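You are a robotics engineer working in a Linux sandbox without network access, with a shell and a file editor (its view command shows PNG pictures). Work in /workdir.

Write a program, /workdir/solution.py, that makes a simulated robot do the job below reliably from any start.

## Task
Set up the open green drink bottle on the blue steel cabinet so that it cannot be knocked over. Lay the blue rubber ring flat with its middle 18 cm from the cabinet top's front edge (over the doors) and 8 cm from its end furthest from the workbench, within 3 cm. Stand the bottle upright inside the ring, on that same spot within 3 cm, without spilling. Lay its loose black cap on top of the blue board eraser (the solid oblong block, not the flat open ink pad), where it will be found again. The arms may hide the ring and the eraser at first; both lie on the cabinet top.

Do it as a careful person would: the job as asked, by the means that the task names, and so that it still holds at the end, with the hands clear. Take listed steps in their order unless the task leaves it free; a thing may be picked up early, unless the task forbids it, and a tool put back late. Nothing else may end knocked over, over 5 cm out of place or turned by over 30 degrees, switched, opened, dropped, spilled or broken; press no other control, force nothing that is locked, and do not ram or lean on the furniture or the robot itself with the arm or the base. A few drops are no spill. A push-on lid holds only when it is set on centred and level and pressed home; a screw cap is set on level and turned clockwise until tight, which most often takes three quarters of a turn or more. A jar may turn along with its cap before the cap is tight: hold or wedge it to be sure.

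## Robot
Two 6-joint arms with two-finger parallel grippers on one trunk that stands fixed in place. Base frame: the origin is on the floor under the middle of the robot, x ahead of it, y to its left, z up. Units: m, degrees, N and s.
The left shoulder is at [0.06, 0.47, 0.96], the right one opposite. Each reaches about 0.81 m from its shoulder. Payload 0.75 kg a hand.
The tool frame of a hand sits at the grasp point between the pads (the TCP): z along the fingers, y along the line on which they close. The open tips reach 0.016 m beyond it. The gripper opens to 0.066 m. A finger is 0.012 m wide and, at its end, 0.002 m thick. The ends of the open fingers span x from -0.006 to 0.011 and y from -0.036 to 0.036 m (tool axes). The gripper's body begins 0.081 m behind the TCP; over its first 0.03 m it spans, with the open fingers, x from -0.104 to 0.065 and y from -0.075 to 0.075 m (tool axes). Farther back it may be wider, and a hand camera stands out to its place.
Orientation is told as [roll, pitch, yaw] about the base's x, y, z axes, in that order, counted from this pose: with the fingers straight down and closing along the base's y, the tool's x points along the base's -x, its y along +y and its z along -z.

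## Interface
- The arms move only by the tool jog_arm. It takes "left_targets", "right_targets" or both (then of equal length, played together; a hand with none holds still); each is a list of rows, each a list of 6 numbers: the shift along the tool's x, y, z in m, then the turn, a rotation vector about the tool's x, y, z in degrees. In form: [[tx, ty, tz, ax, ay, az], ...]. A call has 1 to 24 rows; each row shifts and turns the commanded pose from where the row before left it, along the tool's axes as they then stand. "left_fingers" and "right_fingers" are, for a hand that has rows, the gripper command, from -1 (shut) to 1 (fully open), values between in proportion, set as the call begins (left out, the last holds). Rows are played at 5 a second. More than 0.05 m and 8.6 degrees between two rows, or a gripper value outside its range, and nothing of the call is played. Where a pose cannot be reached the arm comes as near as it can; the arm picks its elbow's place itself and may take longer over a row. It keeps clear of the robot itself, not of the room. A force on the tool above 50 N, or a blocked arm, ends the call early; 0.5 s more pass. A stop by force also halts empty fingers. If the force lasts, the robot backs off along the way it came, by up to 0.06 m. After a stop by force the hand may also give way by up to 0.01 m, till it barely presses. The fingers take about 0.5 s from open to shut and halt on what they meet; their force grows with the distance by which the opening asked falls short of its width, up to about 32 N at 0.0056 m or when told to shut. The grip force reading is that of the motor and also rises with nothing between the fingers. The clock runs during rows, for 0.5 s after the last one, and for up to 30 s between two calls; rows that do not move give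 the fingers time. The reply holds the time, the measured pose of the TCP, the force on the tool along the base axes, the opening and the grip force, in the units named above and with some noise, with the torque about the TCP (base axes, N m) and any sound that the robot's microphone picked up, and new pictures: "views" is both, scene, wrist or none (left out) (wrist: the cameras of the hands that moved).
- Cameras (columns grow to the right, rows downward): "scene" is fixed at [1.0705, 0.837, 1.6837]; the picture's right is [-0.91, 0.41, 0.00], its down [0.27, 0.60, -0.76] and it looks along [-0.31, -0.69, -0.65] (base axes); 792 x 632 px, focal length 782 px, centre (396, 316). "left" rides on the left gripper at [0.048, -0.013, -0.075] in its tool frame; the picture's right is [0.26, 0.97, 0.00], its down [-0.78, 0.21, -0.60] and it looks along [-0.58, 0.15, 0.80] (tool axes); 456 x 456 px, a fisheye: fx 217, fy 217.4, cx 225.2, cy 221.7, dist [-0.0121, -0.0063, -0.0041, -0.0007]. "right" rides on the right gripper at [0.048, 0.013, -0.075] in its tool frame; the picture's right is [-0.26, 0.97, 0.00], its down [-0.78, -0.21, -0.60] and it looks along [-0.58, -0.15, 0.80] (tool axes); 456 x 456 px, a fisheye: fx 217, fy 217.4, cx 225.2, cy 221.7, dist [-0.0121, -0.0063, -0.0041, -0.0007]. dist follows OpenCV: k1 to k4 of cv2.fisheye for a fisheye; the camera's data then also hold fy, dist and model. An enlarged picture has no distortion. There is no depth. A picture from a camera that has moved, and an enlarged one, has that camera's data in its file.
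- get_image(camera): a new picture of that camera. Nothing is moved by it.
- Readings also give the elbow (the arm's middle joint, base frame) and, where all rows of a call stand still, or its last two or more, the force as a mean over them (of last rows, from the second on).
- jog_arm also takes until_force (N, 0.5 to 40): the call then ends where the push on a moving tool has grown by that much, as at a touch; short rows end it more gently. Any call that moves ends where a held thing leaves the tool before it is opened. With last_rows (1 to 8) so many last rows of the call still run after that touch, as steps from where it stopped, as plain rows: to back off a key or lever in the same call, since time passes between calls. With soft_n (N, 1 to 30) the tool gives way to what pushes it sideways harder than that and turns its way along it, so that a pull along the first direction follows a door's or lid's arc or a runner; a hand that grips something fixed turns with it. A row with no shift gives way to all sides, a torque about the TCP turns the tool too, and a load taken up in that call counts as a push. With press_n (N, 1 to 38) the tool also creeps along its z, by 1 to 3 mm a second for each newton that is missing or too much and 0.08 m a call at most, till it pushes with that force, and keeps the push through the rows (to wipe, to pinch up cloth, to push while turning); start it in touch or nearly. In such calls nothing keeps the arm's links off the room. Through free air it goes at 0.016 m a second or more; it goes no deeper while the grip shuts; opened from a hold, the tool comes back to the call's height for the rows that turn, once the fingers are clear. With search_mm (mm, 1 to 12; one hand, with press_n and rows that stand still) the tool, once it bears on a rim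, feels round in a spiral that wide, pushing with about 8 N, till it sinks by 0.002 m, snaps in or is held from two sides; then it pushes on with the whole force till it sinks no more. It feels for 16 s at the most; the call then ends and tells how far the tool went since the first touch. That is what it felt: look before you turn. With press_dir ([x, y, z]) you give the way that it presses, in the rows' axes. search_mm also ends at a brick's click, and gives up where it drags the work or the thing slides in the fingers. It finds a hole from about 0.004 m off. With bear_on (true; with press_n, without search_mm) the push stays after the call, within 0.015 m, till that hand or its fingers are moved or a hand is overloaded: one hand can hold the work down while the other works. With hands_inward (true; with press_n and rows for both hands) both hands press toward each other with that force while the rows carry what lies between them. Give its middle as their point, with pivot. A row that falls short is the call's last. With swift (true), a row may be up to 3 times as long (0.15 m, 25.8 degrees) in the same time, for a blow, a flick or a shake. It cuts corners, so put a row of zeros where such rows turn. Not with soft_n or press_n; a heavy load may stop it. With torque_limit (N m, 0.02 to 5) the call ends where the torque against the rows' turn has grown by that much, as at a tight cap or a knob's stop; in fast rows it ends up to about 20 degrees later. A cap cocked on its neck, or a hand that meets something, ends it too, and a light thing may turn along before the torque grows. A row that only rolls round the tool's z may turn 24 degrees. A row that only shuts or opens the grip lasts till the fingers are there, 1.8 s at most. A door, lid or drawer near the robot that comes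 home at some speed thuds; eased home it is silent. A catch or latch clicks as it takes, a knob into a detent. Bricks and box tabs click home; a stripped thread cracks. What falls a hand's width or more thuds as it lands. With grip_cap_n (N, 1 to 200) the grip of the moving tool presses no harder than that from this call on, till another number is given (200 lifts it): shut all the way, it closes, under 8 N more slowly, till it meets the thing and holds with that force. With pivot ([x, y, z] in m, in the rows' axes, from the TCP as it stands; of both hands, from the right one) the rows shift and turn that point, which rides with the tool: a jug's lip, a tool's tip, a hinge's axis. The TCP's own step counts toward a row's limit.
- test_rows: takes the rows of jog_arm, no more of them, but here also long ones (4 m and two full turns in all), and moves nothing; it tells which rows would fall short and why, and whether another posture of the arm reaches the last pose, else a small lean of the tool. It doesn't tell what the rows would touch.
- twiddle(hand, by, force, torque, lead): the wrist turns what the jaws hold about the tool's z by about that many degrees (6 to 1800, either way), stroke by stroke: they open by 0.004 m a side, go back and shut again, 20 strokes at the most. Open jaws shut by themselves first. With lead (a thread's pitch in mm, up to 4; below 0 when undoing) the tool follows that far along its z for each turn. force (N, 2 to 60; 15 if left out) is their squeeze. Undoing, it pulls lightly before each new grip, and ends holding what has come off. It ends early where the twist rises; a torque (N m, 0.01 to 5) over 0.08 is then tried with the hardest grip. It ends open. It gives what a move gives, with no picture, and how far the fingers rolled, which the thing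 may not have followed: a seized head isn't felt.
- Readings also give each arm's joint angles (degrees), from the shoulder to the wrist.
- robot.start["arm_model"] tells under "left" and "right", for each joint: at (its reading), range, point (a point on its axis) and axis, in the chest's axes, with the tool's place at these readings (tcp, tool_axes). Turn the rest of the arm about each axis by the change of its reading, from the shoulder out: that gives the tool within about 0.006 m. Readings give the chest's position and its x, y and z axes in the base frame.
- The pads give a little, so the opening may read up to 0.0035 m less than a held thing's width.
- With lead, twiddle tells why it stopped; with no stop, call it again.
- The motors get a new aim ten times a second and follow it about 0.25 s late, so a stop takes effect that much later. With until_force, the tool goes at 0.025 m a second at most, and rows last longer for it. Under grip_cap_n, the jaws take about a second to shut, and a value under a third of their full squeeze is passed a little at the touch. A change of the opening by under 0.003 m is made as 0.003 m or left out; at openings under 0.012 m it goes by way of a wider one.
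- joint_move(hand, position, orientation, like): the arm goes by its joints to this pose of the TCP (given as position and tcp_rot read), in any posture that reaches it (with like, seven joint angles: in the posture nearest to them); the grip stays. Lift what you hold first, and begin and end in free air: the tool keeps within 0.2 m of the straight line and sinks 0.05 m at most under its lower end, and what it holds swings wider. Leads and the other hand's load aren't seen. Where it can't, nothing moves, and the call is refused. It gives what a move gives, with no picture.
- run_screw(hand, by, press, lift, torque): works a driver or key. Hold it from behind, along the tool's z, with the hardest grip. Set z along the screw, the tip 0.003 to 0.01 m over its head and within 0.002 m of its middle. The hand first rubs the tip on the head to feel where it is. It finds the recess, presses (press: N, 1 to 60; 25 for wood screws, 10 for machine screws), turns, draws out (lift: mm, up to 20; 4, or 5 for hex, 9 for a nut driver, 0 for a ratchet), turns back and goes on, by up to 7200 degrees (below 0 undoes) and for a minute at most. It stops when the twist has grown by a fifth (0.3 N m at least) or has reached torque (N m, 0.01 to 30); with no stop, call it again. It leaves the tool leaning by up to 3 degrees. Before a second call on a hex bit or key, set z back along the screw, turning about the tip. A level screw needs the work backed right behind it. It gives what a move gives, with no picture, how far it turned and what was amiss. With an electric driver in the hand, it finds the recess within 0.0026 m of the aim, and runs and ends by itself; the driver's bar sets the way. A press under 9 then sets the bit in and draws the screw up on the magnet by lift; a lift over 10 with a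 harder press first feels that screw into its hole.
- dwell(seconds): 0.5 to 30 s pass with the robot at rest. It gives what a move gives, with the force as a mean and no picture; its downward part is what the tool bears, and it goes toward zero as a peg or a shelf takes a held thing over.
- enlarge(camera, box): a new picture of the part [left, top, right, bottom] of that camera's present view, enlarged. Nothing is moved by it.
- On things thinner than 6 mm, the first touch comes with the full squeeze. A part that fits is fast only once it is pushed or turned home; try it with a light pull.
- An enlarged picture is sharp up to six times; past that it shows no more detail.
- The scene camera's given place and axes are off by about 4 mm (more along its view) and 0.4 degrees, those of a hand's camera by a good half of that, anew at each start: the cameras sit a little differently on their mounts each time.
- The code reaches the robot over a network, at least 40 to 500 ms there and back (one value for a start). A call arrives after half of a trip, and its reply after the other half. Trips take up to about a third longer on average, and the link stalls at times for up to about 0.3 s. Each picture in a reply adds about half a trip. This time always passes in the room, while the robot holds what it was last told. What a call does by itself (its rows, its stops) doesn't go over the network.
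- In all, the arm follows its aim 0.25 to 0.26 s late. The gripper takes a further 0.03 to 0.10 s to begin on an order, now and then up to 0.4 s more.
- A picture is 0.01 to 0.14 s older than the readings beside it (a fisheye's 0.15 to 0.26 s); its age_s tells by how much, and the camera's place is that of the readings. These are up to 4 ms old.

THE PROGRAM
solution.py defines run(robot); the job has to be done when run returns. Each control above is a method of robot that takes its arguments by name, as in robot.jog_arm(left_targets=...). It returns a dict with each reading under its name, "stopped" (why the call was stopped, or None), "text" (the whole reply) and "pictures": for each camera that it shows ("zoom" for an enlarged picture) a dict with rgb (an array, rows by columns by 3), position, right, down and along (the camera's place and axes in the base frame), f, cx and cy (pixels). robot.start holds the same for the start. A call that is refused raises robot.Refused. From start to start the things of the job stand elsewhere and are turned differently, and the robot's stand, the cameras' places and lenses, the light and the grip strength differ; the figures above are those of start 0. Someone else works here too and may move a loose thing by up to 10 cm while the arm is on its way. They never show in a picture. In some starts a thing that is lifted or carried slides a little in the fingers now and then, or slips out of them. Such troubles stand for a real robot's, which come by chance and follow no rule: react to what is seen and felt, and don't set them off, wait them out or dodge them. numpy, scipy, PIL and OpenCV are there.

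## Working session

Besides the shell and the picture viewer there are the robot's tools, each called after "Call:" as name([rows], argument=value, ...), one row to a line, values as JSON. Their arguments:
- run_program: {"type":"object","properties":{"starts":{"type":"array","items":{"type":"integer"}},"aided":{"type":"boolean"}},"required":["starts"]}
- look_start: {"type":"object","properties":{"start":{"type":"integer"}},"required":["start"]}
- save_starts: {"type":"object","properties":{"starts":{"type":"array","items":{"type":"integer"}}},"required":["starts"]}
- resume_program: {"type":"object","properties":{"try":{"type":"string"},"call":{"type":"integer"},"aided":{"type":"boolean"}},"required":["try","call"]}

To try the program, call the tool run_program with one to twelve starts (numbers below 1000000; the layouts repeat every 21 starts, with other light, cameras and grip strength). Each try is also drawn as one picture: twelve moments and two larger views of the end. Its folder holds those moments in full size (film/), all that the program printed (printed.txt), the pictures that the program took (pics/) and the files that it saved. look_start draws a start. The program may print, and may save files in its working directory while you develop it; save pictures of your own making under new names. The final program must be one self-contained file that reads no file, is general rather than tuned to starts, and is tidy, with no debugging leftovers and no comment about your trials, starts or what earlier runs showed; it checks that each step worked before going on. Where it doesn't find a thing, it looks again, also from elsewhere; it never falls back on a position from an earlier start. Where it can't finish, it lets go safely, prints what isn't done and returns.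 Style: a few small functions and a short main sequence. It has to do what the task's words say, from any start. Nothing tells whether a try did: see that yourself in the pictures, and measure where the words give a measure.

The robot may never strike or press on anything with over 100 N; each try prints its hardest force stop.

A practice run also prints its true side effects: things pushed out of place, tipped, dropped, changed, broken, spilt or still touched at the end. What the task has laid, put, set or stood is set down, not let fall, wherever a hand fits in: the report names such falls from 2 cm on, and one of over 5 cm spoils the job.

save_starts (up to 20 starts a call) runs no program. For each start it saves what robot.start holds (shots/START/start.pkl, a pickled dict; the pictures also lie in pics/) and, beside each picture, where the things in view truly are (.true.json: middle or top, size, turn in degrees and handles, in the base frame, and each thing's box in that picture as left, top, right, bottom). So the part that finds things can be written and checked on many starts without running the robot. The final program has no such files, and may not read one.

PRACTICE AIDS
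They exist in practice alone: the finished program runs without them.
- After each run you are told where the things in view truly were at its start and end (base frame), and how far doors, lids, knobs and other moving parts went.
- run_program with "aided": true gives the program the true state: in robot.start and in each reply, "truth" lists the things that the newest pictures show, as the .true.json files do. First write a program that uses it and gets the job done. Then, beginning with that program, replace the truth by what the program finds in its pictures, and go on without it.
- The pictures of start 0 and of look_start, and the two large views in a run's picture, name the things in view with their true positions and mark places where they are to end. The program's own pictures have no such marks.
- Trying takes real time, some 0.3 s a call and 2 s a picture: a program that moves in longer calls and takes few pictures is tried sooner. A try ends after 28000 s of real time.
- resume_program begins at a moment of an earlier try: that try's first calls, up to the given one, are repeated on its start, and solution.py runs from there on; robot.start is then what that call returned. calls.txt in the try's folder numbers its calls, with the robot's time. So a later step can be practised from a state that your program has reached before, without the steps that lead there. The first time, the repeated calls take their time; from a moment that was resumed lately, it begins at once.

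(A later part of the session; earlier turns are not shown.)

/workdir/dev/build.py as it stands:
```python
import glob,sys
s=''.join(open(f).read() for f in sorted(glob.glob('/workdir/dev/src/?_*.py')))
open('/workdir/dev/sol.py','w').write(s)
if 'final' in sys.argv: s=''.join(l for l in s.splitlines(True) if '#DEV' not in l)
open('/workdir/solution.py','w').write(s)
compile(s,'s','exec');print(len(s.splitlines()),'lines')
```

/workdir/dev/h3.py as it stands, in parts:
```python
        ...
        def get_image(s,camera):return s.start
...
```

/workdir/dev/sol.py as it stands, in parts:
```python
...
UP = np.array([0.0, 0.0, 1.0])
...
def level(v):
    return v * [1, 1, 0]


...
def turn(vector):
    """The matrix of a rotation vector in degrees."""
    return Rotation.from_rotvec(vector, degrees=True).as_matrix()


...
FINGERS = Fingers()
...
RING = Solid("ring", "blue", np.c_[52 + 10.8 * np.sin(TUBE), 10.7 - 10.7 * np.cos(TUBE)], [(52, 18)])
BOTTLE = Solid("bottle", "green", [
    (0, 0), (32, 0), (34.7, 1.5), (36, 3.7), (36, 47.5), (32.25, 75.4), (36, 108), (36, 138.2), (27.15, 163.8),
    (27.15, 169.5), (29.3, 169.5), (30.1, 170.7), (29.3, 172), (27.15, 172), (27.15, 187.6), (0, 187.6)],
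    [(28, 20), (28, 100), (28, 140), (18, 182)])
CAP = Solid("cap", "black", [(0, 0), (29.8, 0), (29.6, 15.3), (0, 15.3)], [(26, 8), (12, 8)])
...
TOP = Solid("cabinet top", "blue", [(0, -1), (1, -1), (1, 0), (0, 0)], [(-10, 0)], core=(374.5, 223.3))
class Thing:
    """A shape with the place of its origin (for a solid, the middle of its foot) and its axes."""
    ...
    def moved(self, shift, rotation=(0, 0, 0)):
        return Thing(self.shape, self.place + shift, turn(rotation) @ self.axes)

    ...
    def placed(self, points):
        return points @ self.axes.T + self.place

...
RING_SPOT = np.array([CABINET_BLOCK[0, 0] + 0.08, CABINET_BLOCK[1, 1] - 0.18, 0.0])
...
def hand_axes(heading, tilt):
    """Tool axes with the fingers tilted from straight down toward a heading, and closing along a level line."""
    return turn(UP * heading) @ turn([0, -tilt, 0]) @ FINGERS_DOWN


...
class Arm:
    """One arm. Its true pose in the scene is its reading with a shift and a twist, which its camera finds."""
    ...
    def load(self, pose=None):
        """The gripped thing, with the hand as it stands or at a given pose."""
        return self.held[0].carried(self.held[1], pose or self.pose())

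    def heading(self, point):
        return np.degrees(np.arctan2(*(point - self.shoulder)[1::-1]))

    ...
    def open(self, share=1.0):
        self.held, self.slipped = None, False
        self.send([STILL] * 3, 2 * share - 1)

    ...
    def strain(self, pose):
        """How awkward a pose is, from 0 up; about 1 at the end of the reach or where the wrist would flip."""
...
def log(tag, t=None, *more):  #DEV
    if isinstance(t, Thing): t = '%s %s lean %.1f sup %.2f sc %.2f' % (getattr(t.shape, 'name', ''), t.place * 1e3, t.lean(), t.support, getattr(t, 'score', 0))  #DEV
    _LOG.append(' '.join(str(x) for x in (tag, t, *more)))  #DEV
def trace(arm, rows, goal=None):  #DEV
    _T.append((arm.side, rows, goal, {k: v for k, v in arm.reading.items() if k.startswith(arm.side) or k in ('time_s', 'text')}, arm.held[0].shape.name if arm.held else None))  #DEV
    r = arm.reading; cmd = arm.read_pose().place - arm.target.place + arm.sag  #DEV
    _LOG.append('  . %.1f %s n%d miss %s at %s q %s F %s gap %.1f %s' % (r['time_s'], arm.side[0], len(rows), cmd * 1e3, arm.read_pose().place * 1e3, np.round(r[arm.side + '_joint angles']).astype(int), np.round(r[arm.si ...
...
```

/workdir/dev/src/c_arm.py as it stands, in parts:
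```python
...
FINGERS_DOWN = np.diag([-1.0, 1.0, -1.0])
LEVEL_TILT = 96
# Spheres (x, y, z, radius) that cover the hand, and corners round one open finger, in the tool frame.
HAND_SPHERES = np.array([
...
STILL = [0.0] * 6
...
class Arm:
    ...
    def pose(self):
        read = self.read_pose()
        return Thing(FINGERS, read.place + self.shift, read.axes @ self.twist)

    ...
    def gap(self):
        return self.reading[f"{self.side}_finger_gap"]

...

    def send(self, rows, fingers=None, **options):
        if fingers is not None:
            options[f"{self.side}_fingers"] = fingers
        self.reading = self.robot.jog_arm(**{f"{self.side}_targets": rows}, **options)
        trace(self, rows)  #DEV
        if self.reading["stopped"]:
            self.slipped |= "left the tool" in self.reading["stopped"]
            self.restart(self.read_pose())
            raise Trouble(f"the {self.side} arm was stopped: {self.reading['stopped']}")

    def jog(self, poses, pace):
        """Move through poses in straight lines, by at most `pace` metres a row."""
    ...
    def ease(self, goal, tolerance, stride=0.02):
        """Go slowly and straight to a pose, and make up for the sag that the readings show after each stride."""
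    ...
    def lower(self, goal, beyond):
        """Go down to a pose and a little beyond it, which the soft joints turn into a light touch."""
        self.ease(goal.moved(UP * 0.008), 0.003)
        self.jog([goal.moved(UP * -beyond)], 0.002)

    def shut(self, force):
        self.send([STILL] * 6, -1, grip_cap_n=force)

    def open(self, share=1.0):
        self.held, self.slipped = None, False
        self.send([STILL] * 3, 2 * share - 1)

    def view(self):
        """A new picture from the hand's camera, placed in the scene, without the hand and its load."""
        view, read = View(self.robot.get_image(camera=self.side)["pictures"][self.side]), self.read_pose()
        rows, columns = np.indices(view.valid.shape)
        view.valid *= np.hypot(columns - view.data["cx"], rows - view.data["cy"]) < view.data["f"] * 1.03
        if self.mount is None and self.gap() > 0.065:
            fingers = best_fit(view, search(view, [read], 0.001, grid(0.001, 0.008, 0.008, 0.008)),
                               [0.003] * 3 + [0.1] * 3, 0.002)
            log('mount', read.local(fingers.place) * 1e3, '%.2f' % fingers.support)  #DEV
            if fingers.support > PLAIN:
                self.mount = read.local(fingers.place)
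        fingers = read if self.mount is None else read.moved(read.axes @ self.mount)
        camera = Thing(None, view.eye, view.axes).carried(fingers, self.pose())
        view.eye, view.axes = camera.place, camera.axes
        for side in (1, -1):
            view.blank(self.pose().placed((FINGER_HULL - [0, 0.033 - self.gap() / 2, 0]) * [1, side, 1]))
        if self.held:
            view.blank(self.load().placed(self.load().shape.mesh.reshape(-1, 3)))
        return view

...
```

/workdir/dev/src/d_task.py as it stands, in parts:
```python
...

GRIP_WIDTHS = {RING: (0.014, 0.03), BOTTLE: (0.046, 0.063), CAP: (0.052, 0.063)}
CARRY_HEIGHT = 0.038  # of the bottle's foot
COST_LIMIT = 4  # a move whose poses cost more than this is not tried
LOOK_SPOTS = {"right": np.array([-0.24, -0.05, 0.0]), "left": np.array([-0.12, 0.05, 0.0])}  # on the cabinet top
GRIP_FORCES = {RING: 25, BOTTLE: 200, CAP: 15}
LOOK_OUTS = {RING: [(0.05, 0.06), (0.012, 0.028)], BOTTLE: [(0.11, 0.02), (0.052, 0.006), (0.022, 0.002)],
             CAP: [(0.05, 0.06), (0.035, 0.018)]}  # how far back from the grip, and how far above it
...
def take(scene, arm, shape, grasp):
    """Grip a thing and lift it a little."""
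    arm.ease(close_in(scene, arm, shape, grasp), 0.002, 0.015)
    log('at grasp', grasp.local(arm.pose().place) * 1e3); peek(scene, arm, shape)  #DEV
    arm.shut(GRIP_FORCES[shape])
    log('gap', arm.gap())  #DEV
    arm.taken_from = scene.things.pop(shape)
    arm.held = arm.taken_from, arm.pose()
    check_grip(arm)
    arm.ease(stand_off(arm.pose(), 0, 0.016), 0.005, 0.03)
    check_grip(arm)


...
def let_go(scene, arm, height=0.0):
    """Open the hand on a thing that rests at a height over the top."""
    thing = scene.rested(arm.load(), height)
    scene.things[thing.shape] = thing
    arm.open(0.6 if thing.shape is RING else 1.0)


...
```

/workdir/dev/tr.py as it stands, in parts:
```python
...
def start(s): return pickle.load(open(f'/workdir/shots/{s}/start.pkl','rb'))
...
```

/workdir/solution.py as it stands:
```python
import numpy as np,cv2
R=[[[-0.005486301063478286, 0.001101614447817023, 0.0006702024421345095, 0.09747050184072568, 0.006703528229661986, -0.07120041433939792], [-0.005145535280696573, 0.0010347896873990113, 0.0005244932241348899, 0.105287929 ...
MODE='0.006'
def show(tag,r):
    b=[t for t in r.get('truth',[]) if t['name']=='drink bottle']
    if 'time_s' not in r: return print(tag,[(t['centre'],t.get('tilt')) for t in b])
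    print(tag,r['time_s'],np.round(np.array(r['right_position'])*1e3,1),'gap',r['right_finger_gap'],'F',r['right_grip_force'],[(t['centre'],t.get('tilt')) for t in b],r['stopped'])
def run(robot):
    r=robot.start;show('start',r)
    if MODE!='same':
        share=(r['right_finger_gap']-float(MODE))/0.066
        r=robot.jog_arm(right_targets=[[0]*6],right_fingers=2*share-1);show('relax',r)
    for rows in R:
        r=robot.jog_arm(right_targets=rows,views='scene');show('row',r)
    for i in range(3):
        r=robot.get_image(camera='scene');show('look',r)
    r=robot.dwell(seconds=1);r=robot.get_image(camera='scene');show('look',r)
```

```bash
cd /workdir/dev; cat > mk_replay.py <<'E'
import sys
open('../solution.py','w').write('''import numpy as np,cv2
CMD,H,N=%s,%s,%s
def b(r): return ' '.join('%%s t%%s'%%(np.round((np.array(t['centre'])-[.446,-.025,.994])*1e3).astype(int),t.get('tilt')) for t in r.get('truth',[]) if t['name']=='drink bottle')
def show(tag,r): print(tag,r['time_s'],round(r['right_position'][2]*1e3-1074.3,1),'gap',r['right_finger_gap'],'F',r['right_grip_force'],b(r),(r['stopped'] or '')[:16])
def run(robot):
    if CMD: show('relax',robot.jog_arm(right_targets=[[0]*6],right_fingers=2*CMD/.066-1))
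    for k in range(N):
        r=robot.jog_arm(right_targets=[[-H,0.19*H,0.11*H,0,0,0]],views='scene');show('row',r)
        print('   ',[b(robot.get_image(camera='scene')) for i in range(5)])
        if r['right_finger_gap']<.049: break
    show('end',robot.jog_arm(right_targets=[[0]*6]*5,views='scene'))
'''%tuple(sys.argv[1:4]))
E
python3 mk_replay.py 0 0.003 5
```

```text
(no output)
```

Call:
resume_program(try="025_start13", call=251, aided=true)

```text
start 13: the program ran to its end; ended at 402 s after 25 calls; force stops 0; side effects: drink bottle was let fall 2 cm into its place; picture: runs/028_start13/film.png
truly, at the start (base frame, m): ball ring middle [0.708, -0.141, 0.911], turned 33.0 degrees; steel cabinet top top [0.831, 0.048, 0.9], turned -141.0 degrees; drink bottle middle [0.451, -0.012, 0.994], turned -52.0 degrees; lid middle [0.553, 0.058, 0.908], turned 129.0 degrees; board eraser middle [0.714, 0.098, 0.915], turned 53.0 degrees
truly, at the end (base frame, m): ball ring middle [0.572, -0.103, 0.911], turned 55.0 degrees; steel cabinet top top [0.831, 0.048, 0.9], turned -141.0 degrees; drink bottle middle [0.459, -0.019, 0.994], turned -79.0 degrees; lid middle [0.553, 0.058, 0.908], turned 129.0 degrees; board eraser middle [0.714, 0.098, 0.915], turned 53.0 degrees
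row 395.4 17.9 gap 0.0514 F 27.5 [ 0  0 18] t0 
    ['[ 0  0 18] t0', '[ 0  0 18] t0', '[ 0  0 18] t0', '[ 0  0 18] t0', '[ 0  0 18] t0']
row 396.9 21.7 gap 0.0514 F 28.0 [ 0  1 22] t0 
    ['[ 0  1 22] t0', '[ 0  1 22] t0', '[ 0  1 22] t0', '[ 0  1 22] t0', '[ 0  1 22] t0']
row 398.4 29.4 gap 0.0518 F 0.0 [3 2 2] t1 
    ['[16  8  1] t3', '[13  6  0] t0', '[13  6  0] t0', '[13  6  0] t0', '[13  6  0] t0']
row 400.1 37.9 gap 0.0 F 14.4 [13  6  0] t0 stopped in row 1
    ['[13  6  0] t0', '[13  6  0] t0', '[13  6  0] t0', '[13  6  0] t0', '[13  6  0] t0']
end 402.4 37.9 gap 0.0 F 14.2 [13  6  0] t0
```

```bash
cd /workdir/dev; python3 mk_replay.py 0.0475 0.003 5
```

```text
(no output)
```

Call:
resume_program(try="025_start13", call=251, aided=true)

```text
start 13: the program ran to its end; ended at 404 s after 26 calls; force stops 0; side effects: none; picture: runs/029_start13/film.png
truly, at the start (base frame, m): ball ring middle [0.708, -0.141, 0.911], turned 33.0 degrees; steel cabinet top top [0.831, 0.048, 0.9], turned -141.0 degrees; drink bottle middle [0.451, -0.012, 0.994], turned -52.0 degrees; lid middle [0.553, 0.058, 0.908], turned 129.0 degrees; board eraser middle [0.714, 0.098, 0.915], turned 53.0 degrees
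truly, at the end (base frame, m): ball ring middle [0.572, -0.103, 0.911], turned 55.0 degrees; steel cabinet top top [0.831, 0.048, 0.9], turned -141.0 degrees; drink bottle middle [0.515, 0.0, 0.994], turned -134.0 degrees; lid middle [0.553, 0.058, 0.908], turned 129.0 degrees; board eraser middle [0.714, 0.098, 0.915], turned 53.0 degrees
relax 395.9 15.5 gap 0.0514 F 16.7 [ 0  0 16] t0 
row 396.6 18.3 gap 0.0514 F 17.1 [ 0  0 18] t0 
    ['[ 0  0 19] t0', '[ 0  0 19] t0', '[ 0  0 19] t0', '[ 0  0 19] t0', '[ 0  0 19] t0']
row 398.1 21.5 gap 0.0514 F 17.4 [ 0  1 22] t0 
    ['[ 0  1 22] t0', '[ 0  1 22] t0', '[ 0  1 22] t0', '[ 0  1 22] t0', '[ 0  1 22] t0']
row 399.6 25.6 gap 0.0522 F 0.7 [ 0  0 20] t1 
    ['[22  7  7] t4', '[59 22  1] t3', '[68 25  0] t0', '[69 25  0] t0', '[69 25  0] t0']
row 401.4 37.1 gap 0.0479 F 0.0 [69 25  0] t0 stopped in row 1
    ['[69 25  0] t0', '[69 25  0] t0', '[69 25  0] t0', '[69 25  0] t0', '[69 25  0] t0']
end 403.7 37.1 gap 0.0479 F 0.0 [69 25  0] t0
```

```bash
cd /workdir/dev; python3 mk_replay.py 0.0475 0.0106 2
```

```text
(no output)
```

Call:
resume_program(try="025_start13", call=251, aided=true)

```text
start 13: the program ran to its end; ended at 399 s after 8 calls; force stops 0; side effects: drink bottle was let fall 2 cm into its place; picture: runs/030_start13/film.png
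truly, at the start (base frame, m): ball ring middle [0.708, -0.141, 0.911], turned 33.0 degrees; steel cabinet top top [0.831, 0.048, 0.9], turned -141.0 degrees; drink bottle middle [0.451, -0.012, 0.994], turned -52.0 degrees; lid middle [0.553, 0.058, 0.908], turned 129.0 degrees; board eraser middle [0.714, 0.098, 0.915], turned 53.0 degrees
truly, at the end (base frame, m): ball ring middle [0.572, -0.103, 0.911], turned 55.0 degrees; steel cabinet top top [0.831, 0.048, 0.9], turned -141.0 degrees; drink bottle middle [0.454, -0.019, 0.994], turned -74.0 degrees; lid middle [0.553, 0.058, 0.908], turned 129.0 degrees; board eraser middle [0.714, 0.098, 0.915], turned 53.0 degrees
relax 395.9 15.5 gap 0.0514 F 16.7 [ 0  0 16] t0 
row 396.9 38.4 gap 0.0479 F 0.0 [8 6 0] t0 
    ['[8 6 0] t0', '[8 6 0] t0', '[8 6 0] t0', '[8 6 0] t0', '[8 6 0] t0']
end 398.5 38.5 gap 0.0479 F 0.0 [8 6 0] t0 stopped in row 1
```

```bash
cd /workdir/dev; python3 mk_replay.py 0 0.0106 2
```

```text
(no output)
```

Call:
resume_program(try="025_start13", call=251, aided=true)

```text
start 13: the program ran to its end; ended at 400 s after 13 calls; force stops 0; side effects: none; picture: runs/031_start13/film.png
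truly, at the start (base frame, m): ball ring middle [0.708, -0.141, 0.911], turned 33.0 degrees; steel cabinet top top [0.831, 0.048, 0.9], turned -141.0 degrees; drink bottle middle [0.451, -0.012, 0.994], turned -52.0 degrees; lid middle [0.553, 0.058, 0.908], turned 129.0 degrees; board eraser middle [0.714, 0.098, 0.915], turned 53.0 degrees
truly, at the end (base frame, m): ball ring middle [0.572, -0.103, 0.911], turned 55.0 degrees; steel cabinet top top [0.831, 0.048, 0.9], turned -141.0 degrees; drink bottle middle [0.45, -0.024, 0.994], turned -75.0 degrees; lid middle [0.553, 0.058, 0.908], turned 129.0 degrees; board eraser middle [0.714, 0.098, 0.915], turned 53.0 degrees
row 395.4 30.2 gap 0.0518 F 0.1 [1 1 3] t0 
    ['[17 18  3] t13', '[4 4 1] t1', '[4 1 0] t0', '[4 1 0] t0', '[4 1 0] t0']
row 397.2 39.9 gap 0.0 F 14.6 [4 1 0] t0 stopped in row 1
    ['[4 1 0] t0', '[4 1 0] t0', '[4 1 0] t0', '[4 1 0] t0', '[4 1 0] t0']
end 399.5 39.9 gap 0.0 F 14.8 [4 1 0] t0
```

```bash
cd /workdir/dev; cat > mk_limp.py <<'E'
import sys
open('../solution.py','w').write('''import numpy as np,cv2
def b(r): return ' '.join('%%s t%%s'%%(np.round((np.array(t['centre'])-[.446,-.025,.994])*1e3).astype(int),t.get('tilt')) for t in r.get('truth',[]) if t['name']=='drink bottle')
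def show(tag,r): print(tag,r['time_s'],round(r['right_position'][2]*1e3-1074.3,1),'gap',r['right_finger_gap'],'F',r['right_grip_force'],b(r),(r['stopped'] or '')[:16])
def run(robot):
    H=.003
    show('row',robot.jog_arm(right_targets=[[-H,0.19*H,0.11*H,0,0,0]],views='scene'))
    for kw in %s:
        show('limp',robot.jog_arm(right_targets=[[0,0,1e-5,0,0,0]],views='scene',**kw))
        print('   ',[b(robot.get_image(camera='scene')) for i in range(5)])
'''%sys.argv[1])
E
python3 mk_limp.py "[dict(grip_cap_n=1,right_fingers=-1),dict(right_fingers=.66),dict(right_fingers=.8)]"
```

```text
(no output)
```

Call:
resume_program(try="025_start13", call=251, aided=true)

```text
start 13: the program ran to its end; ended at 401 s after 19 calls; force stops 0; side effects: none; picture: runs/032_start13/film.png
truly, at the start (base frame, m): ball ring middle [0.708, -0.141, 0.911], turned 33.0 degrees; steel cabinet top top [0.831, 0.048, 0.9], turned -141.0 degrees; drink bottle middle [0.451, -0.012, 0.994], turned -52.0 degrees; lid middle [0.553, 0.058, 0.908], turned 129.0 degrees; board eraser middle [0.714, 0.098, 0.915], turned 53.0 degrees
truly, at the end (base frame, m): ball ring middle [0.572, -0.103, 0.911], turned 55.0 degrees; steel cabinet top top [0.831, 0.048, 0.9], turned -141.0 degrees; drink bottle middle [0.457, -0.015, 0.994], turned -81.0 degrees; lid middle [0.553, 0.058, 0.908], turned 129.0 degrees; board eraser middle [0.714, 0.098, 0.915], turned 53.0 degrees
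row 395.4 17.9 gap 0.0514 F 27.5 [ 0  0 18] t0 
limp 396.7 28.6 gap 0.0493 F 0.0 [11 10  0] t0 
    ['[11 10  0] t0', '[11 10  0] t0', '[11 10  0] t0', '[11 10  0] t0', '[11 10  0] t0']
limp 398.4 30.0 gap 0.0549 F 0.1 [11 10  0] t0 
    ['[11 10  0] t0', '[11 10  0] t0', '[11 10  0] t0', '[11 10  0] t0', '[11 10  0] t0']
limp 399.9 30.2 gap 0.0592 F 0.0 [11 10  0] t0 
    ['[11 10  0] t0', '[11 10  0] t0', '[11 10  0] t0', '[11 10  0] t0', '[11 10  0] t0']
```

```bash
cd /workdir/dev; python3 mk_limp.py "[dict(right_fingers=1)]"
```

```text
(no output)
```

Call:
resume_program(try="025_start13", call=251, aided=true)

```text
start 13: the program ran to its end; ended at 397 s after 7 calls; force stops 0; side effects: none; picture: runs/033_start13/film.png
truly, at the start (base frame, m): ball ring middle [0.708, -0.141, 0.911], turned 33.0 degrees; steel cabinet top top [0.831, 0.048, 0.9], turned -141.0 degrees; drink bottle middle [0.451, -0.012, 0.994], turned -52.0 degrees; lid middle [0.553, 0.058, 0.908], turned 129.0 degrees; board eraser middle [0.714, 0.098, 0.915], turned 53.0 degrees
truly, at the end (base frame, m): ball ring middle [0.572, -0.103, 0.911], turned 55.0 degrees; steel cabinet top top [0.831, 0.048, 0.9], turned -141.0 degrees; drink bottle middle [0.434, -0.054, 0.994], turned -107.0 degrees; lid middle [0.553, 0.058, 0.908], turned 129.0 degrees; board eraser middle [0.714, 0.098, 0.915], turned 53.0 degrees
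row 395.4 17.9 gap 0.0514 F 27.5 [ 0  0 18] t0 
limp 396.4 27.9 gap 0.0661 F 0.0 [-12 -29   0] t0 
    ['[-12 -29   0] t0', '[-12 -29   0] t0', '[-12 -29   0] t0', '[-12 -29   0] t0', '[-12 -29   0] t0']
```

```bash
cd /workdir/dev; python3 build.py; cat > feas.py <<'E'
import glob,json,pickle,numpy as np,types
from sol import *
rows=[]
for d in sorted(glob.glob('../shots/*'),key=lambda d:int(d.split('/')[-1]) if d.split('/')[-1].isdigit() else 0):
    try: st=pickle.load(open(d+'/start.pkl','rb'))
    except Exception: continue
    T={}
    for f in glob.glob(d+'/pics/*.true.json'):
        j=json.load(open(f));j=j if isinstance(j,list) else j.get('things',j)
        T.update({t['name']:t for t in j})
    if 'drink bottle' not in T: continue
    rb=types.SimpleNamespace(start=st);tt=T['steel cabinet top'];top=Thing(TOP,tt['top'],turn(UP*(tt['yaw']+180)))
    b=np.array(T['drink bottle']['centre'])-UP*.094;g=top.placed(RING_SPOT);o=[]
    for side in('right','left'):
        arm=Arm(rb,side);best=[]
        for tilt in range(30,76,5):
            c=[min(arm.strain(Thing(FINGERS,p+UP*.174,hand_axes(arm.heading(p)+sw,tilt)))+(sw/130)**2 for sw in range(-40,41,5)) for p in(b,g)]
            best.append(sum(c))
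        o.append('%s %.2f %.2f: '%(side[0],*[np.linalg.norm(level(p-arm.shoulder)) for p in(b,g)])+' '.join('%2.0f'%min(99,10*c) for c in best))
    if int(d.split('/')[-1])<21: print(d[9:].rjust(2),' | '.join(o))
print(arm.shoulder)
E
python3 feas.py
```

```text
1135 lines
 0 r 0.63 0.65: 94 13  0  0  0  0  0  0  0  0 | l 0.55 0.68: 99 99 45  6  0  0  0  0  0  0
 1 r 0.69 0.73: 99 99 99 99 66 13  1  0  0  0 | l 0.51 0.64: 13  0  0  0  0  0  0  0  0  0
 2 r 0.62 0.62:  4  0  0  0  0  0  0  0  0  0 | l 0.61 0.74: 99 99 99 99 99 78 19  3  0  0
 3 r 0.60 0.63:  7  0  0  0  0  0  0  0  0  0 | l 0.57 0.71: 99 99 99 99 25  3  0  0  0  0
 4 r 0.61 0.63:  6  0  0  0  0  0  0  0  0  0 | l 0.59 0.72: 99 99 99 99 52  9  0  0  0  0
 5 r 0.64 0.66: 99 50  6  0  0  0  0  0  0  0 | l 0.49 0.62:  3  0  0  0  0  0  0  0  0  0
 6 r 0.67 0.67: 99 99 42  3  0  0  0  0  0  0 | l 0.55 0.70: 99 99 99 47  6  0  0  0  0  0
 7 r 0.68 0.68: 99 99 79  9  0  0  0  0  0  0 | l 0.55 0.69: 99 99 80 14  1  0  0  0  0  0
 8 r 0.69 0.69: 99 99 99 36  2  0  0  0  0  0 | l 0.55 0.68: 99 99 24  2  0  0  0  0  0  0
 9 r 0.67 0.69: 99 99 66  8  0  0  0  0  0  0 | l 0.57 0.70: 99 99 99 27  3  0  0  0  0  0
10 r 0.58 0.58:  0  0  0  0  0  0  0  0  0  0 | l 0.57 0.70: 99 99 99 54  8  0  0  0  0  0
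11 r 0.66 0.67: 99 90 13  0  0  0  0  0  0  0 | l 0.49 0.62:  1  0  0  0  0  0  0  0  0  0
12 r 0.68 0.71: 99 99 99 99 22  2  0  0  0  0 | l 0.52 0.65: 95 17  1  0  0  0  0  0  0  0
13 r 0.60 0.63: 10  0  0  0  0  0  0  0  0  0 | l 0.62 0.77: 99 99 99 99 99 99 99 71 23  6
14 r 0.67 0.68: 99 99 62  6  0  0  0  0  0  0 | l 0.59 0.70: 99 99 99 77 14  1  0  0  0  0
15 r 0.62 0.67: 99 35  3  0  0  0  0  0  0  0 | l 0.53 0.65: 77 12  0  0  0  0  0  0  0  0
16 r 0.70 0.69: 99 99 99 32  2  0  0  0  0  0 | l 0.47 0.61:  0  0  0  0  0  0  0  0  0  0
17 r 0.67 0.69: 99 99 85 13  1  0  0  0  0  0 | l 0.53 0.67: 99 61  8  0  0  0  0  0  0  0
18 r 0.64 0.63: 53  4  0  0  0  0  0  0  0  0 | l 0.54 0.66: 99 46  5  0  0  0  0  0  0  0
19 r 0.65 0.70: 99 99 99 40  5  0  0  0  0  0 | l 0.56 0.68: 99 99 61  9  0  0  0  0  0  0
[0.1 0.5 1. ]
```

```bash
cd /workdir/dev; python3 mk_replay.py 0.0455 0.0106 2
```

```text
(no output)
```

Call:
resume_program(try="025_start13", call=251, aided=true)

```text
start 13: the program ran to its end; ended at 400 s after 14 calls; force stops 0; side effects: drink bottle was let fall 2 cm into its place; picture: runs/034_start13/film.png
truly, at the start (base frame, m): ball ring middle [0.708, -0.141, 0.911], turned 33.0 degrees; steel cabinet top top [0.831, 0.048, 0.9], turned -141.0 degrees; drink bottle middle [0.451, -0.012, 0.994], turned -52.0 degrees; lid middle [0.553, 0.058, 0.908], turned 129.0 degrees; board eraser middle [0.714, 0.098, 0.915], turned 53.0 degrees
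truly, at the end (base frame, m): ball ring middle [0.572, -0.103, 0.911], turned 55.0 degrees; steel cabinet top top [0.831, 0.048, 0.9], turned -141.0 degrees; drink bottle middle [0.455, -0.021, 0.994], turned -74.0 degrees; lid middle [0.553, 0.058, 0.908], turned 129.0 degrees; board eraser middle [0.714, 0.098, 0.915], turned 53.0 degrees
relax 395.4 15.5 gap 0.0514 F 27.5 [ 0  0 16] t0 
row 396.1 31.8 gap 0.0518 F 0.0 [1 0 2] t0 
    ['[8 4 0] t1', '[9 4 0] t0', '[9 4 0] t0', '[9 4 0] t0', '[9 4 0] t0']
row 397.9 40.8 gap 0.0458 F 0.0 [9 4 0] t0 stopped in row 1
    ['[9 4 0] t0', '[9 4 0] t0', '[9 4 0] t0', '[9 4 0] t0', '[9 4 0] t0']
end 400.1 40.9 gap 0.0458 F 0.0 [9 4 0] t0
```

```bash
cd /workdir/dev; python3 mk_replay.py 0.0455 0.008 2
```

```text
(no output)
```

Call:
resume_program(try="025_start13", call=251, aided=true)

```text
start 13: the program ran to its end; ended at 400 s after 14 calls; force stops 0; side effects: none; picture: runs/035_start13/film.png
truly, at the start (base frame, m): ball ring middle [0.708, -0.141, 0.911], turned 33.0 degrees; steel cabinet top top [0.831, 0.048, 0.9], turned -141.0 degrees; drink bottle middle [0.451, -0.012, 0.994], turned -52.0 degrees; lid middle [0.553, 0.058, 0.908], turned 129.0 degrees; board eraser middle [0.714, 0.098, 0.915], turned 53.0 degrees
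truly, at the end (base frame, m): ball ring middle [0.572, -0.103, 0.911], turned 55.0 degrees; steel cabinet top top [0.831, 0.048, 0.9], turned -141.0 degrees; drink bottle middle [0.451, -0.023, 0.994], turned -78.0 degrees; lid middle [0.553, 0.058, 0.908], turned 129.0 degrees; board eraser middle [0.714, 0.098, 0.915], turned 53.0 degrees
relax 395.4 15.5 gap 0.0514 F 27.5 [ 0  0 16] t0 
row 396.1 24.0 gap 0.0514 F 28.0 [ 0  1 24] t0 
    ['[ 0  1 25] t0', '[3 1 2] t1', '[10  4  1] t2', '[5 2 0] t0', '[5 2 0] t0']
row 398.0 37.6 gap 0.0458 F 0.0 [5 2 0] t0 stopped in row 1
    ['[5 2 0] t0', '[5 2 0] t0', '[5 2 0] t0', '[5 2 0] t0', '[5 2 0] t0']
end 400.3 37.6 gap 0.0458 F 0.0 [5 2 0] t0
```

```bash
cd /workdir/dev; python3 mk_replay.py 0.0455 0.016 2
```

```text
(no output)
```

Call:
resume_program(try="025_start13", call=251, aided=true)

```text
start 13: the program ran to its end; ended at 399 s after 8 calls; force stops 0; side effects: drink bottle was let fall 2 cm into its place; picture: runs/036_start13/film.png
truly, at the start (base frame, m): ball ring middle [0.708, -0.141, 0.911], turned 33.0 degrees; steel cabinet top top [0.831, 0.048, 0.9], turned -141.0 degrees; drink bottle middle [0.451, -0.012, 0.994], turned -52.0 degrees; lid middle [0.553, 0.058, 0.908], turned 129.0 degrees; board eraser middle [0.714, 0.098, 0.915], turned 53.0 degrees
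truly, at the end (base frame, m): ball ring middle [0.572, -0.103, 0.911], turned 55.0 degrees; steel cabinet top top [0.831, 0.048, 0.9], turned -141.0 degrees; drink bottle middle [0.473, -0.011, 0.994], turned -76.0 degrees; lid middle [0.553, 0.058, 0.908], turned 129.0 degrees; board eraser middle [0.714, 0.098, 0.915], turned 53.0 degrees
relax 395.4 15.5 gap 0.0514 F 27.5 [ 0  0 16] t0 
row 397.1 44.2 gap 0.0458 F 0.0 [27 14  0] t0 stopped in row 1
    ['[27 14  0] t0', '[27 14  0] t0', '[27 14  0] t0', '[27 14  0] t0', '[27 14  0] t0']
end 399.4 44.2 gap 0.0458 F 0.0 [27 14  0] t0
```

```bash
cd /workdir/dev; python3 mk_replay.py 0 0.008 2
```

```text
(no output)
```

Call:
resume_program(try="025_start13", call=251, aided=true)

```text
start 13: the program ran to its end; ended at 399 s after 13 calls; force stops 0; side effects: drink bottle was let fall 2 cm into its place; picture: runs/037_start13/film.png
truly, at the start (base frame, m): ball ring middle [0.708, -0.141, 0.911], turned 33.0 degrees; steel cabinet top top [0.831, 0.048, 0.9], turned -141.0 degrees; drink bottle middle [0.451, -0.012, 0.994], turned -52.0 degrees; lid middle [0.553, 0.058, 0.908], turned 129.0 degrees; board eraser middle [0.714, 0.098, 0.915], turned 53.0 degrees
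truly, at the end (base frame, m): ball ring middle [0.572, -0.103, 0.911], turned 55.0 degrees; steel cabinet top top [0.831, 0.048, 0.9], turned -141.0 degrees; drink bottle middle [0.456, -0.023, 0.994], turned -78.0 degrees; lid middle [0.553, 0.058, 0.908], turned 129.0 degrees; board eraser middle [0.714, 0.098, 0.915], turned 53.0 degrees
row 395.4 23.1 gap 0.0514 F 27.5 [ 0  0 23] t0 
    ['[ 0  0 23] t0', '[ 0  0 23] t0', '[ 0  0 23] t0', '[ 0  0 23] t0', '[ 0  0 23] t0']
row 396.9 43.1 gap 0.0518 F 0.0 [9 2 1] t3 
    ['[10  2  0] t0', '[10  2  0] t0', '[10  2  0] t0', '[10  2  0] t0', '[10  2  0] t0']
end 398.5 43.3 gap 0.0 F 14.4 [10  2  0] t0 stopped in row 1
```

```bash
cd /workdir/dev; python3 build.py; python3 - <<'E'
import glob,re,numpy as np
def nums(s): return np.array(re.findall(r'-?\d+\.?\d*(?:e[-+]\d+)?',s),float)
for d in sorted(glob.glob('../runs/02[1345]_start*')+glob.glob('../runs/019_start*')):
    L=open(d+'/log.txt').read().splitlines();o=[]
    for i,l in enumerate(L):
        if l.startswith('held'):
            z=nums(l.split('top')[1])[2];t=''
            if L[i+1].startswith('   truth') and 'ttle' in L[i+1]: t='/%.0f'%(nums(L[i+1].split('ttle')[1])[2]-93.8)
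            o.append('%.0f%s'%(z,t))
    print(d[8:],' '.join(o))
E
```

```text
1135 lines
019_start46 12/11 12/11 37/36 41/41 28/29 15/15 1/1
019_start50 14/13 14/13 39/37 33/36 28/30 18/17 -1/0
019_start54 11/11 12/11 37/37 38/38 27/28 16/16 -0/0
019_start55 14/13 14/13 38/37 41/41 27/26 16/15 0/0
019_start57 11/11 11/11 37/36 39/39 27/27 16/16 1/0
019_start66 11/11 11/11 38/37 39/39 28/29 16/17 2/0
021_start47 12/11 12/11 38/37 39/39 28/29 16/16 -1/0
021_start48 12/12 12/12 39/39 40/40 29/30 15/15 0/0
021_start49 11/11 11/11 38/38 39/39 28/28 16/16 0/1
021_start51 15/15 15/15 37/37 39/38 26/26 16/15 1/0
021_start52 14/14 14/14 38/37 42/42 28/28 17/17 -1/0
021_start53 14/14 14/14 38/38 41/42 29/29 16/16 -0/1
021_start56 13/12 13/12 38/38 39/39 28/28 16/16 0/0
021_start59 12/12 12/12 37/37 42/41 28/28 16/15 0/0
021_start60 12/11 13/11 37/36 34/32 29/28 15/13 2/0
021_start61 0/0 0/0 0/0 0/0 1/0 15/14 15/14 39/37 39/38 26/25 16/15 2/1
021_start63 14/13 14/13 37/36 35/38 27/30 14/17 -2/0
021_start64 15/15 15/15 38/38 28/31 27/30 14/17 -3/0
023_start105 12 12 38 41 27 15 1
023_start106 16 16 37 38 27 15 0
023_start107 12 12 38 44 26 14 2
023_start108 12 12 37 42 28 16 1
023_start109 12 12 37 38 28 16 -1
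023_start110 14 14 38 39 28 16 0
023_start111 12 12 38 36 27 15 -1
023_start112 16 16 39 39 27 16 -0
023_start113 12 13 36 40 28 17 1
023_start114 12 12 38 35 25 17 0
023_start115 11 11 36 42 29 15 -0
023_start116 13 13 37 40 27 16 0
024_start12 12/12 12/12 37/37 39/39 26/26 16/16 0/0
024_start13 15/15 15/15 39/39 38/39 28/29 15/15 -1/0
024_start14 1/0 1/0 1/0 1/0 2/0 16/14 16/14 39/37 40/38 27/25 15/14 2/0
024_start15 11/11 12/11 40/39 41/39 28/27 15/14 2/0
025_start13 -0/0 -0/0 -0/0 -0/0 12/12 12/12 16/16 16/16
025_start14 16/14 16/14 38/36 41/40 28/26 16/14 2/0
025_start16 1/-1 1/-1 1/0 1/0 2/0 16/13 16/13 35/33 38/36 28/26 16/14 2/0
025_start17 13/13 13/13 36/35 38/38 27/27 16/16 -0/0
```

```bash
cd /workdir/dev; python3 - <<'E'
import glob,pickle,numpy as np
G={}
for d in sorted(glob.glob('../runs/02[1345]_start*')+glob.glob('../runs/01[789]_start*')):
    cur=None
    for side,rows,goal,r,held in pickle.load(open(d+'/trace.pkl','rb')):
        if held and r[side+'_finger_gap']>.002:
            if cur is None: cur=[];G.setdefault(held,[]).append(cur)
            cur.append((r[side+'_finger_gap']*1e3,r[side+'_grip_force']))
        elif not held: cur=None
np.set_printoptions(precision=1,suppress=True,linewidth=200)
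for k,v in G.items():
    print(k,len(v),'first',np.percentile([e[0][0] for e in v],[0,2,5,25,50,75,95,100]),'drop',np.sort([e[0][0]-min(x[0] for x in e) for e in v])[-8:],'F',np.percentile([e[0][1] for e in v],[5,50,95]))
E
```

```text
ring 58 first [13.1 20.2 20.3 21.1 21.9 22.6 23.1 23.2] drop [0.4 0.5 0.6 0.8 0.8 1.1 1.5 3.2] F [20.2 22.7 26. ]
bottle 59 first [51.2 51.2 51.3 51.8 52.  52.4 52.6 52.8] drop [0.7 1.1 1.2 1.3 1.5 1.7 2.  2. ] F [20.  29.3 33.2]
cap 50 first [58.3 58.3 58.4 58.5 58.8 59.  59.2 59.4] drop [0.  0.  0.  0.1 0.1 0.2 0.3 0.3] F [12.3 13.2 15.6]
```

```bash
cd /workdir/dev; python3 - <<'E'
p='src/c_arm.py';s=open(p).read()
s=s.replace('''    def send(self, rows, fingers=None, **options):
        if fingers is not None:
            options[f"{self.side}_fingers"] = fingers
''','''    def send(self, rows, opening=None, **options):
        if opening is not None:
            options[f"{self.side}_fingers"] = 2 * opening / WIDEST - 1
''')
s=s.replace('''        self.ease(goal.moved(UP * 0.008), 0.003)
        self.jog([goal.moved(UP * -beyond)], 0.002)

    def shut(self, force):
        self.send([STILL] * 6, -1, grip_cap_n=force)

    def open(self, share=1.0):
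        self.held, self.slipped = None, False
        self.send([STILL] * 3, 2 * share - 1)
''','''        if self.pose().place[2] > goal.place[2] + 0.005:
            self.ease(goal.moved(UP * 0.008), 0.003)
        self.jog([goal.moved(UP * -beyond)], 0.002)

    def shut(self, opening, force):
        self.send([STILL] * 6, opening, grip_cap_n=force)

    def open(self, opening=WIDEST):
        self.held, self.slipped = None, False
        self.send([STILL] * 3, opening)
''')
s=s.replace("LEVEL_TILT = 96\n","LEVEL_TILT = 96  # in degrees from straight down\nWIDEST = 0.066  # the opening of the fingers\n")
s=s.replace("[0, 0.033 - self.gap() / 2, 0]","[0, (WIDEST - self.gap()) / 2, 0]")
open(p,'w').write(s)
p='src/d_task.py';s=open(p).read()
s=s.replace("GRIP_WIDTHS = {RING: (0.014, 0.03), BOTTLE: (0.046, 0.063), CAP: (0.052, 0.063)}\n","GRIP_WIDTHS = {RING: (0.016, 0.03), BOTTLE: (0.0475, 0.063), CAP: (0.054, 0.063)}  # the least and the most\nGRIP_FORCES = {RING: 25, BOTTLE: 200, CAP: 15}\n")
s=s.replace("on the cabinet top\nGRIP_FORCES = {RING: 25, BOTTLE: 200, CAP: 15}\n","on the cabinet top\n")
s=s.replace('''    arm.shut(GRIP_FORCES[shape])
''','''    # Fingers that snap all the way shut would flick a thing that slips out of them.
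    arm.shut(GRIP_WIDTHS[shape][0] - 0.002, GRIP_FORCES[shape])
''')
s=s.replace("arm.open(0.6 if thing.shape is RING else 1.0)","arm.open(0.04 if thing.shape is RING else WIDEST)")
open(p,'w').write(s)
E
python3 build.py; grep -n "\.open(\|\.shut(\|\.send(" src/*.py | cut -c1-140
```

```text
1138 lines
src/c_arm.py:137:            self.send(rows[first:first + 23] + [STILL])
src/c_arm.py:170:        self.send([STILL] * 6, opening, grip_cap_n=force)
src/c_arm.py:174:        self.send([STILL] * 3, opening)
src/d_task.py:107:    arm.shut(GRIP_WIDTHS[shape][0] - 0.002, GRIP_FORCES[shape])
src/d_task.py:129:    arm.open(0.04 if thing.shape is RING else WIDEST)
src/d_task.py:203:        arm.open()
```

Call:
run_program(starts=[13,16,14,61,48,64,34,37,12,60,50,38], aided=true)

```text
start 13: the program ran to its end; ended at 253 s after 169 calls; force stops 0; side effects: none; picture: runs/038_start13/film.png
truly, at the start (base frame, m): ball ring middle [0.708, -0.141, 0.911], turned 33.0 degrees; steel cabinet top top [0.831, 0.048, 0.9], turned -141.0 degrees; drink bottle middle [0.451, -0.012, 0.994], turned -52.0 degrees; lid middle [0.553, 0.058, 0.908], turned 129.0 degrees; board eraser middle [0.714, 0.098, 0.915], turned 53.0 degrees
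truly, at the end (base frame, m): ball ring middle [0.571, -0.103, 0.911], turned 53.0 degrees; steel cabinet top top [0.831, 0.048, 0.9], turned -141.0 degrees; drink bottle middle [0.573, -0.103, 0.994], turned -66.0 degrees; lid middle [0.716, 0.098, 0.938], turned 153.0 degrees; board eraser middle [0.716, 0.097, 0.915], turned 53.0 degrees
truly, parts that move: right steel cabinet door turns from 0 (shut) to 105 (open) degrees: 0 at the start, 0 to 0 on the way, 0 at the end
Trouble: the ring is no longer where it was
Done.

start 16: the program ran to its end; ended at 287 s after 149 calls; force stops 0; side effects: none; picture: runs/038_start16/film.png
truly, at the start (base frame, m): ball ring middle [0.593, -0.026, 0.903], turned 46.0 degrees; steel cabinet top top [0.739, 0.25, 0.893], turned -131.0 degrees; drink bottle middle [0.394, 0.142, 0.986], turned -55.0 degrees; lid middle [0.463, 0.212, 0.9], turned 139.0 degrees; board eraser middle [0.686, 0.148, 0.907], turned 144.0 degrees
truly, at the end (base frame, m): ball ring middle [0.514, 0.058, 0.903], turned 61.0 degrees; steel cabinet top top [0.739, 0.25, 0.893], turned -131.0 degrees; drink bottle middle [0.515, 0.058, 0.986], turned -66.0 degrees; lid middle [0.683, 0.146, 0.93], turned 130.0 degrees; board eraser middle [0.687, 0.147, 0.907], turned 145.0 degrees
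Done.

start 14: the program ran to its end; ended at 243 s after 152 calls; force stops 0; side effects: none; picture: runs/038_start14/film.png
truly, at the start (base frame, m): ball ring middle [0.66, -0.113, 0.918], turned 137.0 degrees; steel cabinet top top [0.801, 0.166, 0.908], turned -133.0 degrees; drink bottle middle [0.48, 0.056, 1.002], turned 138.0 degrees; lid middle [0.524, 0.137, 0.916], turned 137.0 degrees; board eraser middle [0.697, 0.136, 0.923], turned -101.0 degrees
truly, at the end (base frame, m): ball ring middle [0.568, -0.015, 0.918], turned 155.0 degrees; steel cabinet top top [0.801, 0.166, 0.908], turned -133.0 degrees; drink bottle middle [0.568, -0.016, 1.002], turned 129.0 degrees; lid middle [0.701, 0.133, 0.946], turned 155.0 degrees; board eraser middle [0.697, 0.136, 0.923], turned -101.0 degrees
Done.

start 61: the program ran to its end; ended at 339 s after 170 calls; force stops 0; side effects: none; picture: runs/038_start61/film.png
truly, at the start (base frame, m): ball ring middle [0.676, -0.084, 0.917], turned -44.0 degrees; steel cabinet top top [0.791, 0.208, 0.906], turned -130.0 degrees; drink bottle middle [0.442, 0.054, 1.0], turned -18.0 degrees; lid middle [0.517, 0.162, 0.914], turned 140.0 degrees; board eraser middle [0.721, 0.155, 0.921], turned -35.0 degrees
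truly, at the end (base frame, m): ball ring middle [0.57, 0.014, 0.917], turned -19.0 degrees; steel cabinet top top [0.791, 0.208, 0.906], turned -130.0 degrees; drink bottle middle [0.569, 0.016, 1.0], turned -29.0 degrees; lid middle [0.722, 0.154, 0.944], turned 160.0 degrees; board eraser middle [0.723, 0.154, 0.921], turned -35.0 degrees
Trouble: the ring is no longer where it was
Done.

start 48: the program ran to its end; ended at 312 s after 182 calls; force stops 0; side effects: none; picture: runs/038_start48/film.png
truly, at the start (base frame, m): ball ring middle [0.662, -0.118, 0.919], turned 52.0 degrees; steel cabinet top top [0.793, 0.16, 0.908], turned -134.0 degrees; drink bottle middle [0.45, 0.081, 1.002], turned 139.0 degrees; lid middle [0.517, 0.135, 0.916], turned 136.0 degrees; board eraser middle [0.725, 0.157, 0.923], turned -11.0 degrees
truly, at the end (base frame, m): ball ring middle [0.56, -0.021, 0.919], turned 77.0 degrees; steel cabinet top top [0.793, 0.16, 0.908], turned -134.0 degrees; drink bottle middle [0.558, -0.021, 1.002], turned 131.0 degrees; lid middle [0.728, 0.158, 0.946], turned 131.0 degrees; board eraser middle [0.726, 0.157, 0.923], turned -11.0 degrees
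Trouble: the right arm was stopped: stopped in row 1 (right hand): the held thing left the tool; the commanded pose is now the measured one
Done.

start 64: the program ran to its end; ended at 273 s after 183 calls; force stops 0; side effects: none; picture: runs/038_start64/film.png
truly, at the start (base frame, m): ball ring middle [0.652, -0.019, 0.905], turned 142.0 degrees; steel cabinet top top [0.768, 0.271, 0.894], turned -128.0 degrees; drink bottle middle [0.428, 0.119, 0.988], turned 119.0 degrees; lid middle [0.495, 0.218, 0.902], turned 142.0 degrees; board eraser middle [0.691, 0.183, 0.909], turned -45.0 degrees
truly, at the end (base frame, m): ball ring middle [0.552, 0.067, 0.905], turned 162.0 degrees; steel cabinet top top [0.768, 0.271, 0.894], turned -128.0 degrees; drink bottle middle [0.553, 0.068, 0.988], turned 117.0 degrees; lid middle [0.695, 0.181, 0.932], turned 137.0 degrees; board eraser middle [0.692, 0.182, 0.909], turned -45.0 degrees
Trouble: the right arm was stopped: stopped in row 3 (right hand): the held thing left the tool; the commanded pose is now the measured one
Done.

start 34: the program ran to its end; ended at 234 s after 149 calls; force stops 0; side effects: none; picture: runs/038_start34/film.png
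truly, at the start (base frame, m): ball ring middle [0.708, -0.141, 0.911], turned 33.0 degrees; steel cabinet top top [0.831, 0.048, 0.9], turned -141.0 degrees; drink bottle middle [0.451, -0.012, 0.994], turned -52.0 degrees; lid middle [0.553, 0.058, 0.908], turned 129.0 degrees; board eraser middle [0.714, 0.098, 0.915], turned 53.0 degrees
truly, at the end (base frame, m): ball ring middle [0.572, -0.104, 0.911], turned 57.0 degrees; steel cabinet top top [0.831, 0.048, 0.9], turned -141.0 degrees; drink bottle middle [0.572, -0.104, 0.994], turned -66.0 degrees; lid middle [0.717, 0.094, 0.938], turned 155.0 degrees; board eraser middle [0.716, 0.098, 0.915], turned 53.0 degrees
truly, parts that move: right steel cabinet door turns from 0 (shut) to 105 (open) degrees: 0 at the start, 0 to 0 on the way, 0 at the end
Done.

start 37: the program ran to its end; ended at 258 s after 167 calls; force stops 0; side effects: none; picture: runs/038_start37/film.png
truly, at the start (base frame, m): ball ring middle [0.593, -0.026, 0.903], turned 46.0 degrees; steel cabinet top top [0.739, 0.25, 0.893], turned -131.0 degrees; drink bottle middle [0.394, 0.142, 0.986], turned -55.0 degrees; lid middle [0.463, 0.212, 0.9], turned 139.0 degrees; board eraser middle [0.686, 0.148, 0.907], turned 144.0 degrees
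truly, at the end (base frame, m): ball ring middle [0.51, 0.065, 0.903], turned 87.0 degrees; steel cabinet top top [0.739, 0.25, 0.893], turned -131.0 degrees; drink bottle middle [0.511, 0.066, 0.986], turned -67.0 degrees; lid middle [0.689, 0.147, 0.93], turned 129.0 degrees; board eraser middle [0.688, 0.146, 0.907], turned 144.0 degrees
Trouble: the ring is no longer where it was
Done.

start 12: the program ran to its end; ended at 257 s after 156 calls; force stops 0; side effects: none; picture: runs/038_start12/film.png
truly, at the start (base frame, m): ball ring middle [0.677, -0.033, 0.914], turned -135.0 degrees; steel cabinet top top [0.784, 0.232, 0.903], turned -132.0 degrees; drink bottle middle [0.429, 0.099, 0.997], turned 143.0 degrees; lid middle [0.509, 0.196, 0.911], turned 138.0 degrees; board eraser middle [0.721, 0.135, 0.918], turned -16.0 degrees
truly, at the end (base frame, m): ball ring middle [0.554, 0.04, 0.914], turned -110.0 degrees; steel cabinet top top [0.784, 0.232, 0.903], turned -132.0 degrees; drink bottle middle [0.553, 0.042, 0.997], turned 132.0 degrees; lid middle [0.726, 0.135, 0.941], turned 158.0 degrees; board eraser middle [0.722, 0.134, 0.918], turned -16.0 degrees
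Done.

start 60: the program ran to its end; ended at 239 s after 145 calls; force stops 0; side effects: none; picture: runs/038_start60/film.png
truly, at the start (base frame, m): ball ring middle [0.577, -0.127, 0.917], turned -42.0 degrees; steel cabinet top top [0.741, 0.16, 0.906], turned -134.0 degrees; drink bottle middle [0.411, 0.064, 1.0], turned 48.0 degrees; lid middle [0.464, 0.136, 0.914], turned 136.0 degrees; board eraser middle [0.622, 0.124, 0.921], turned 148.0 degrees
truly, at the end (base frame, m): ball ring middle [0.508, -0.013, 0.917], turned -25.0 degrees; steel cabinet top top [0.741, 0.16, 0.906], turned -134.0 degrees; drink bottle middle [0.508, -0.015, 1.0], turned 38.0 degrees; lid middle [0.624, 0.124, 0.944], turned 144.0 degrees; board eraser middle [0.622, 0.124, 0.921], turned 148.0 degrees
Done.

start 50: the program ran to its end; ended at 247 s after 147 calls; force stops 0; side effects: none; picture: runs/038_start50/film.png
truly, at the start (base frame, m): ball ring middle [0.641, -0.095, 0.909], turned 130.0 degrees; steel cabinet top top [0.813, 0.166, 0.899], turned -140.0 degrees; drink bottle middle [0.462, 0.097, 0.992], turned -173.0 degrees; lid middle [0.536, 0.169, 0.906], turned 130.0 degrees; board eraser middle [0.695, 0.077, 0.913], turned -119.0 degrees
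truly, at the end (base frame, m): ball ring middle [0.563, 0.01, 0.909], turned 155.0 degrees; steel cabinet top top [0.813, 0.166, 0.899], turned -140.0 degrees; drink bottle middle [0.564, 0.009, 0.992], turned 176.0 degrees; lid middle [0.698, 0.072, 0.936], turned 136.0 degrees; board eraser middle [0.695, 0.078, 0.913], turned -119.0 degrees
truly, parts that move: right steel cabinet door turns from 0 (shut) to 105 (open) degrees: 0 at the start, 0 to 0 on the way, 0 at the end
Done.

start 38: the program ran to its end; ended at 242 s after 150 calls; force stops 0; side effects: none; picture: runs/038_start38/film.png
truly, at the start (base frame, m): ball ring middle [0.628, -0.063, 0.914], turned 134.0 degrees; steel cabinet top top [0.792, 0.19, 0.903], turned -136.0 degrees; drink bottle middle [0.425, 0.088, 0.997], turned -45.0 degrees; lid middle [0.514, 0.176, 0.911], turned 134.0 degrees; board eraser middle [0.646, 0.202, 0.918], turned 160.0 degrees
truly, at the end (base frame, m): ball ring middle [0.55, 0.021, 0.914], turned 145.0 degrees; steel cabinet top top [0.792, 0.19, 0.903], turned -136.0 degrees; drink bottle middle [0.549, 0.022, 0.997], turned -58.0 degrees; lid middle [0.65, 0.202, 0.941], turned 142.0 degrees; board eraser middle [0.648, 0.201, 0.918], turned 160.0 degrees
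Done.
```

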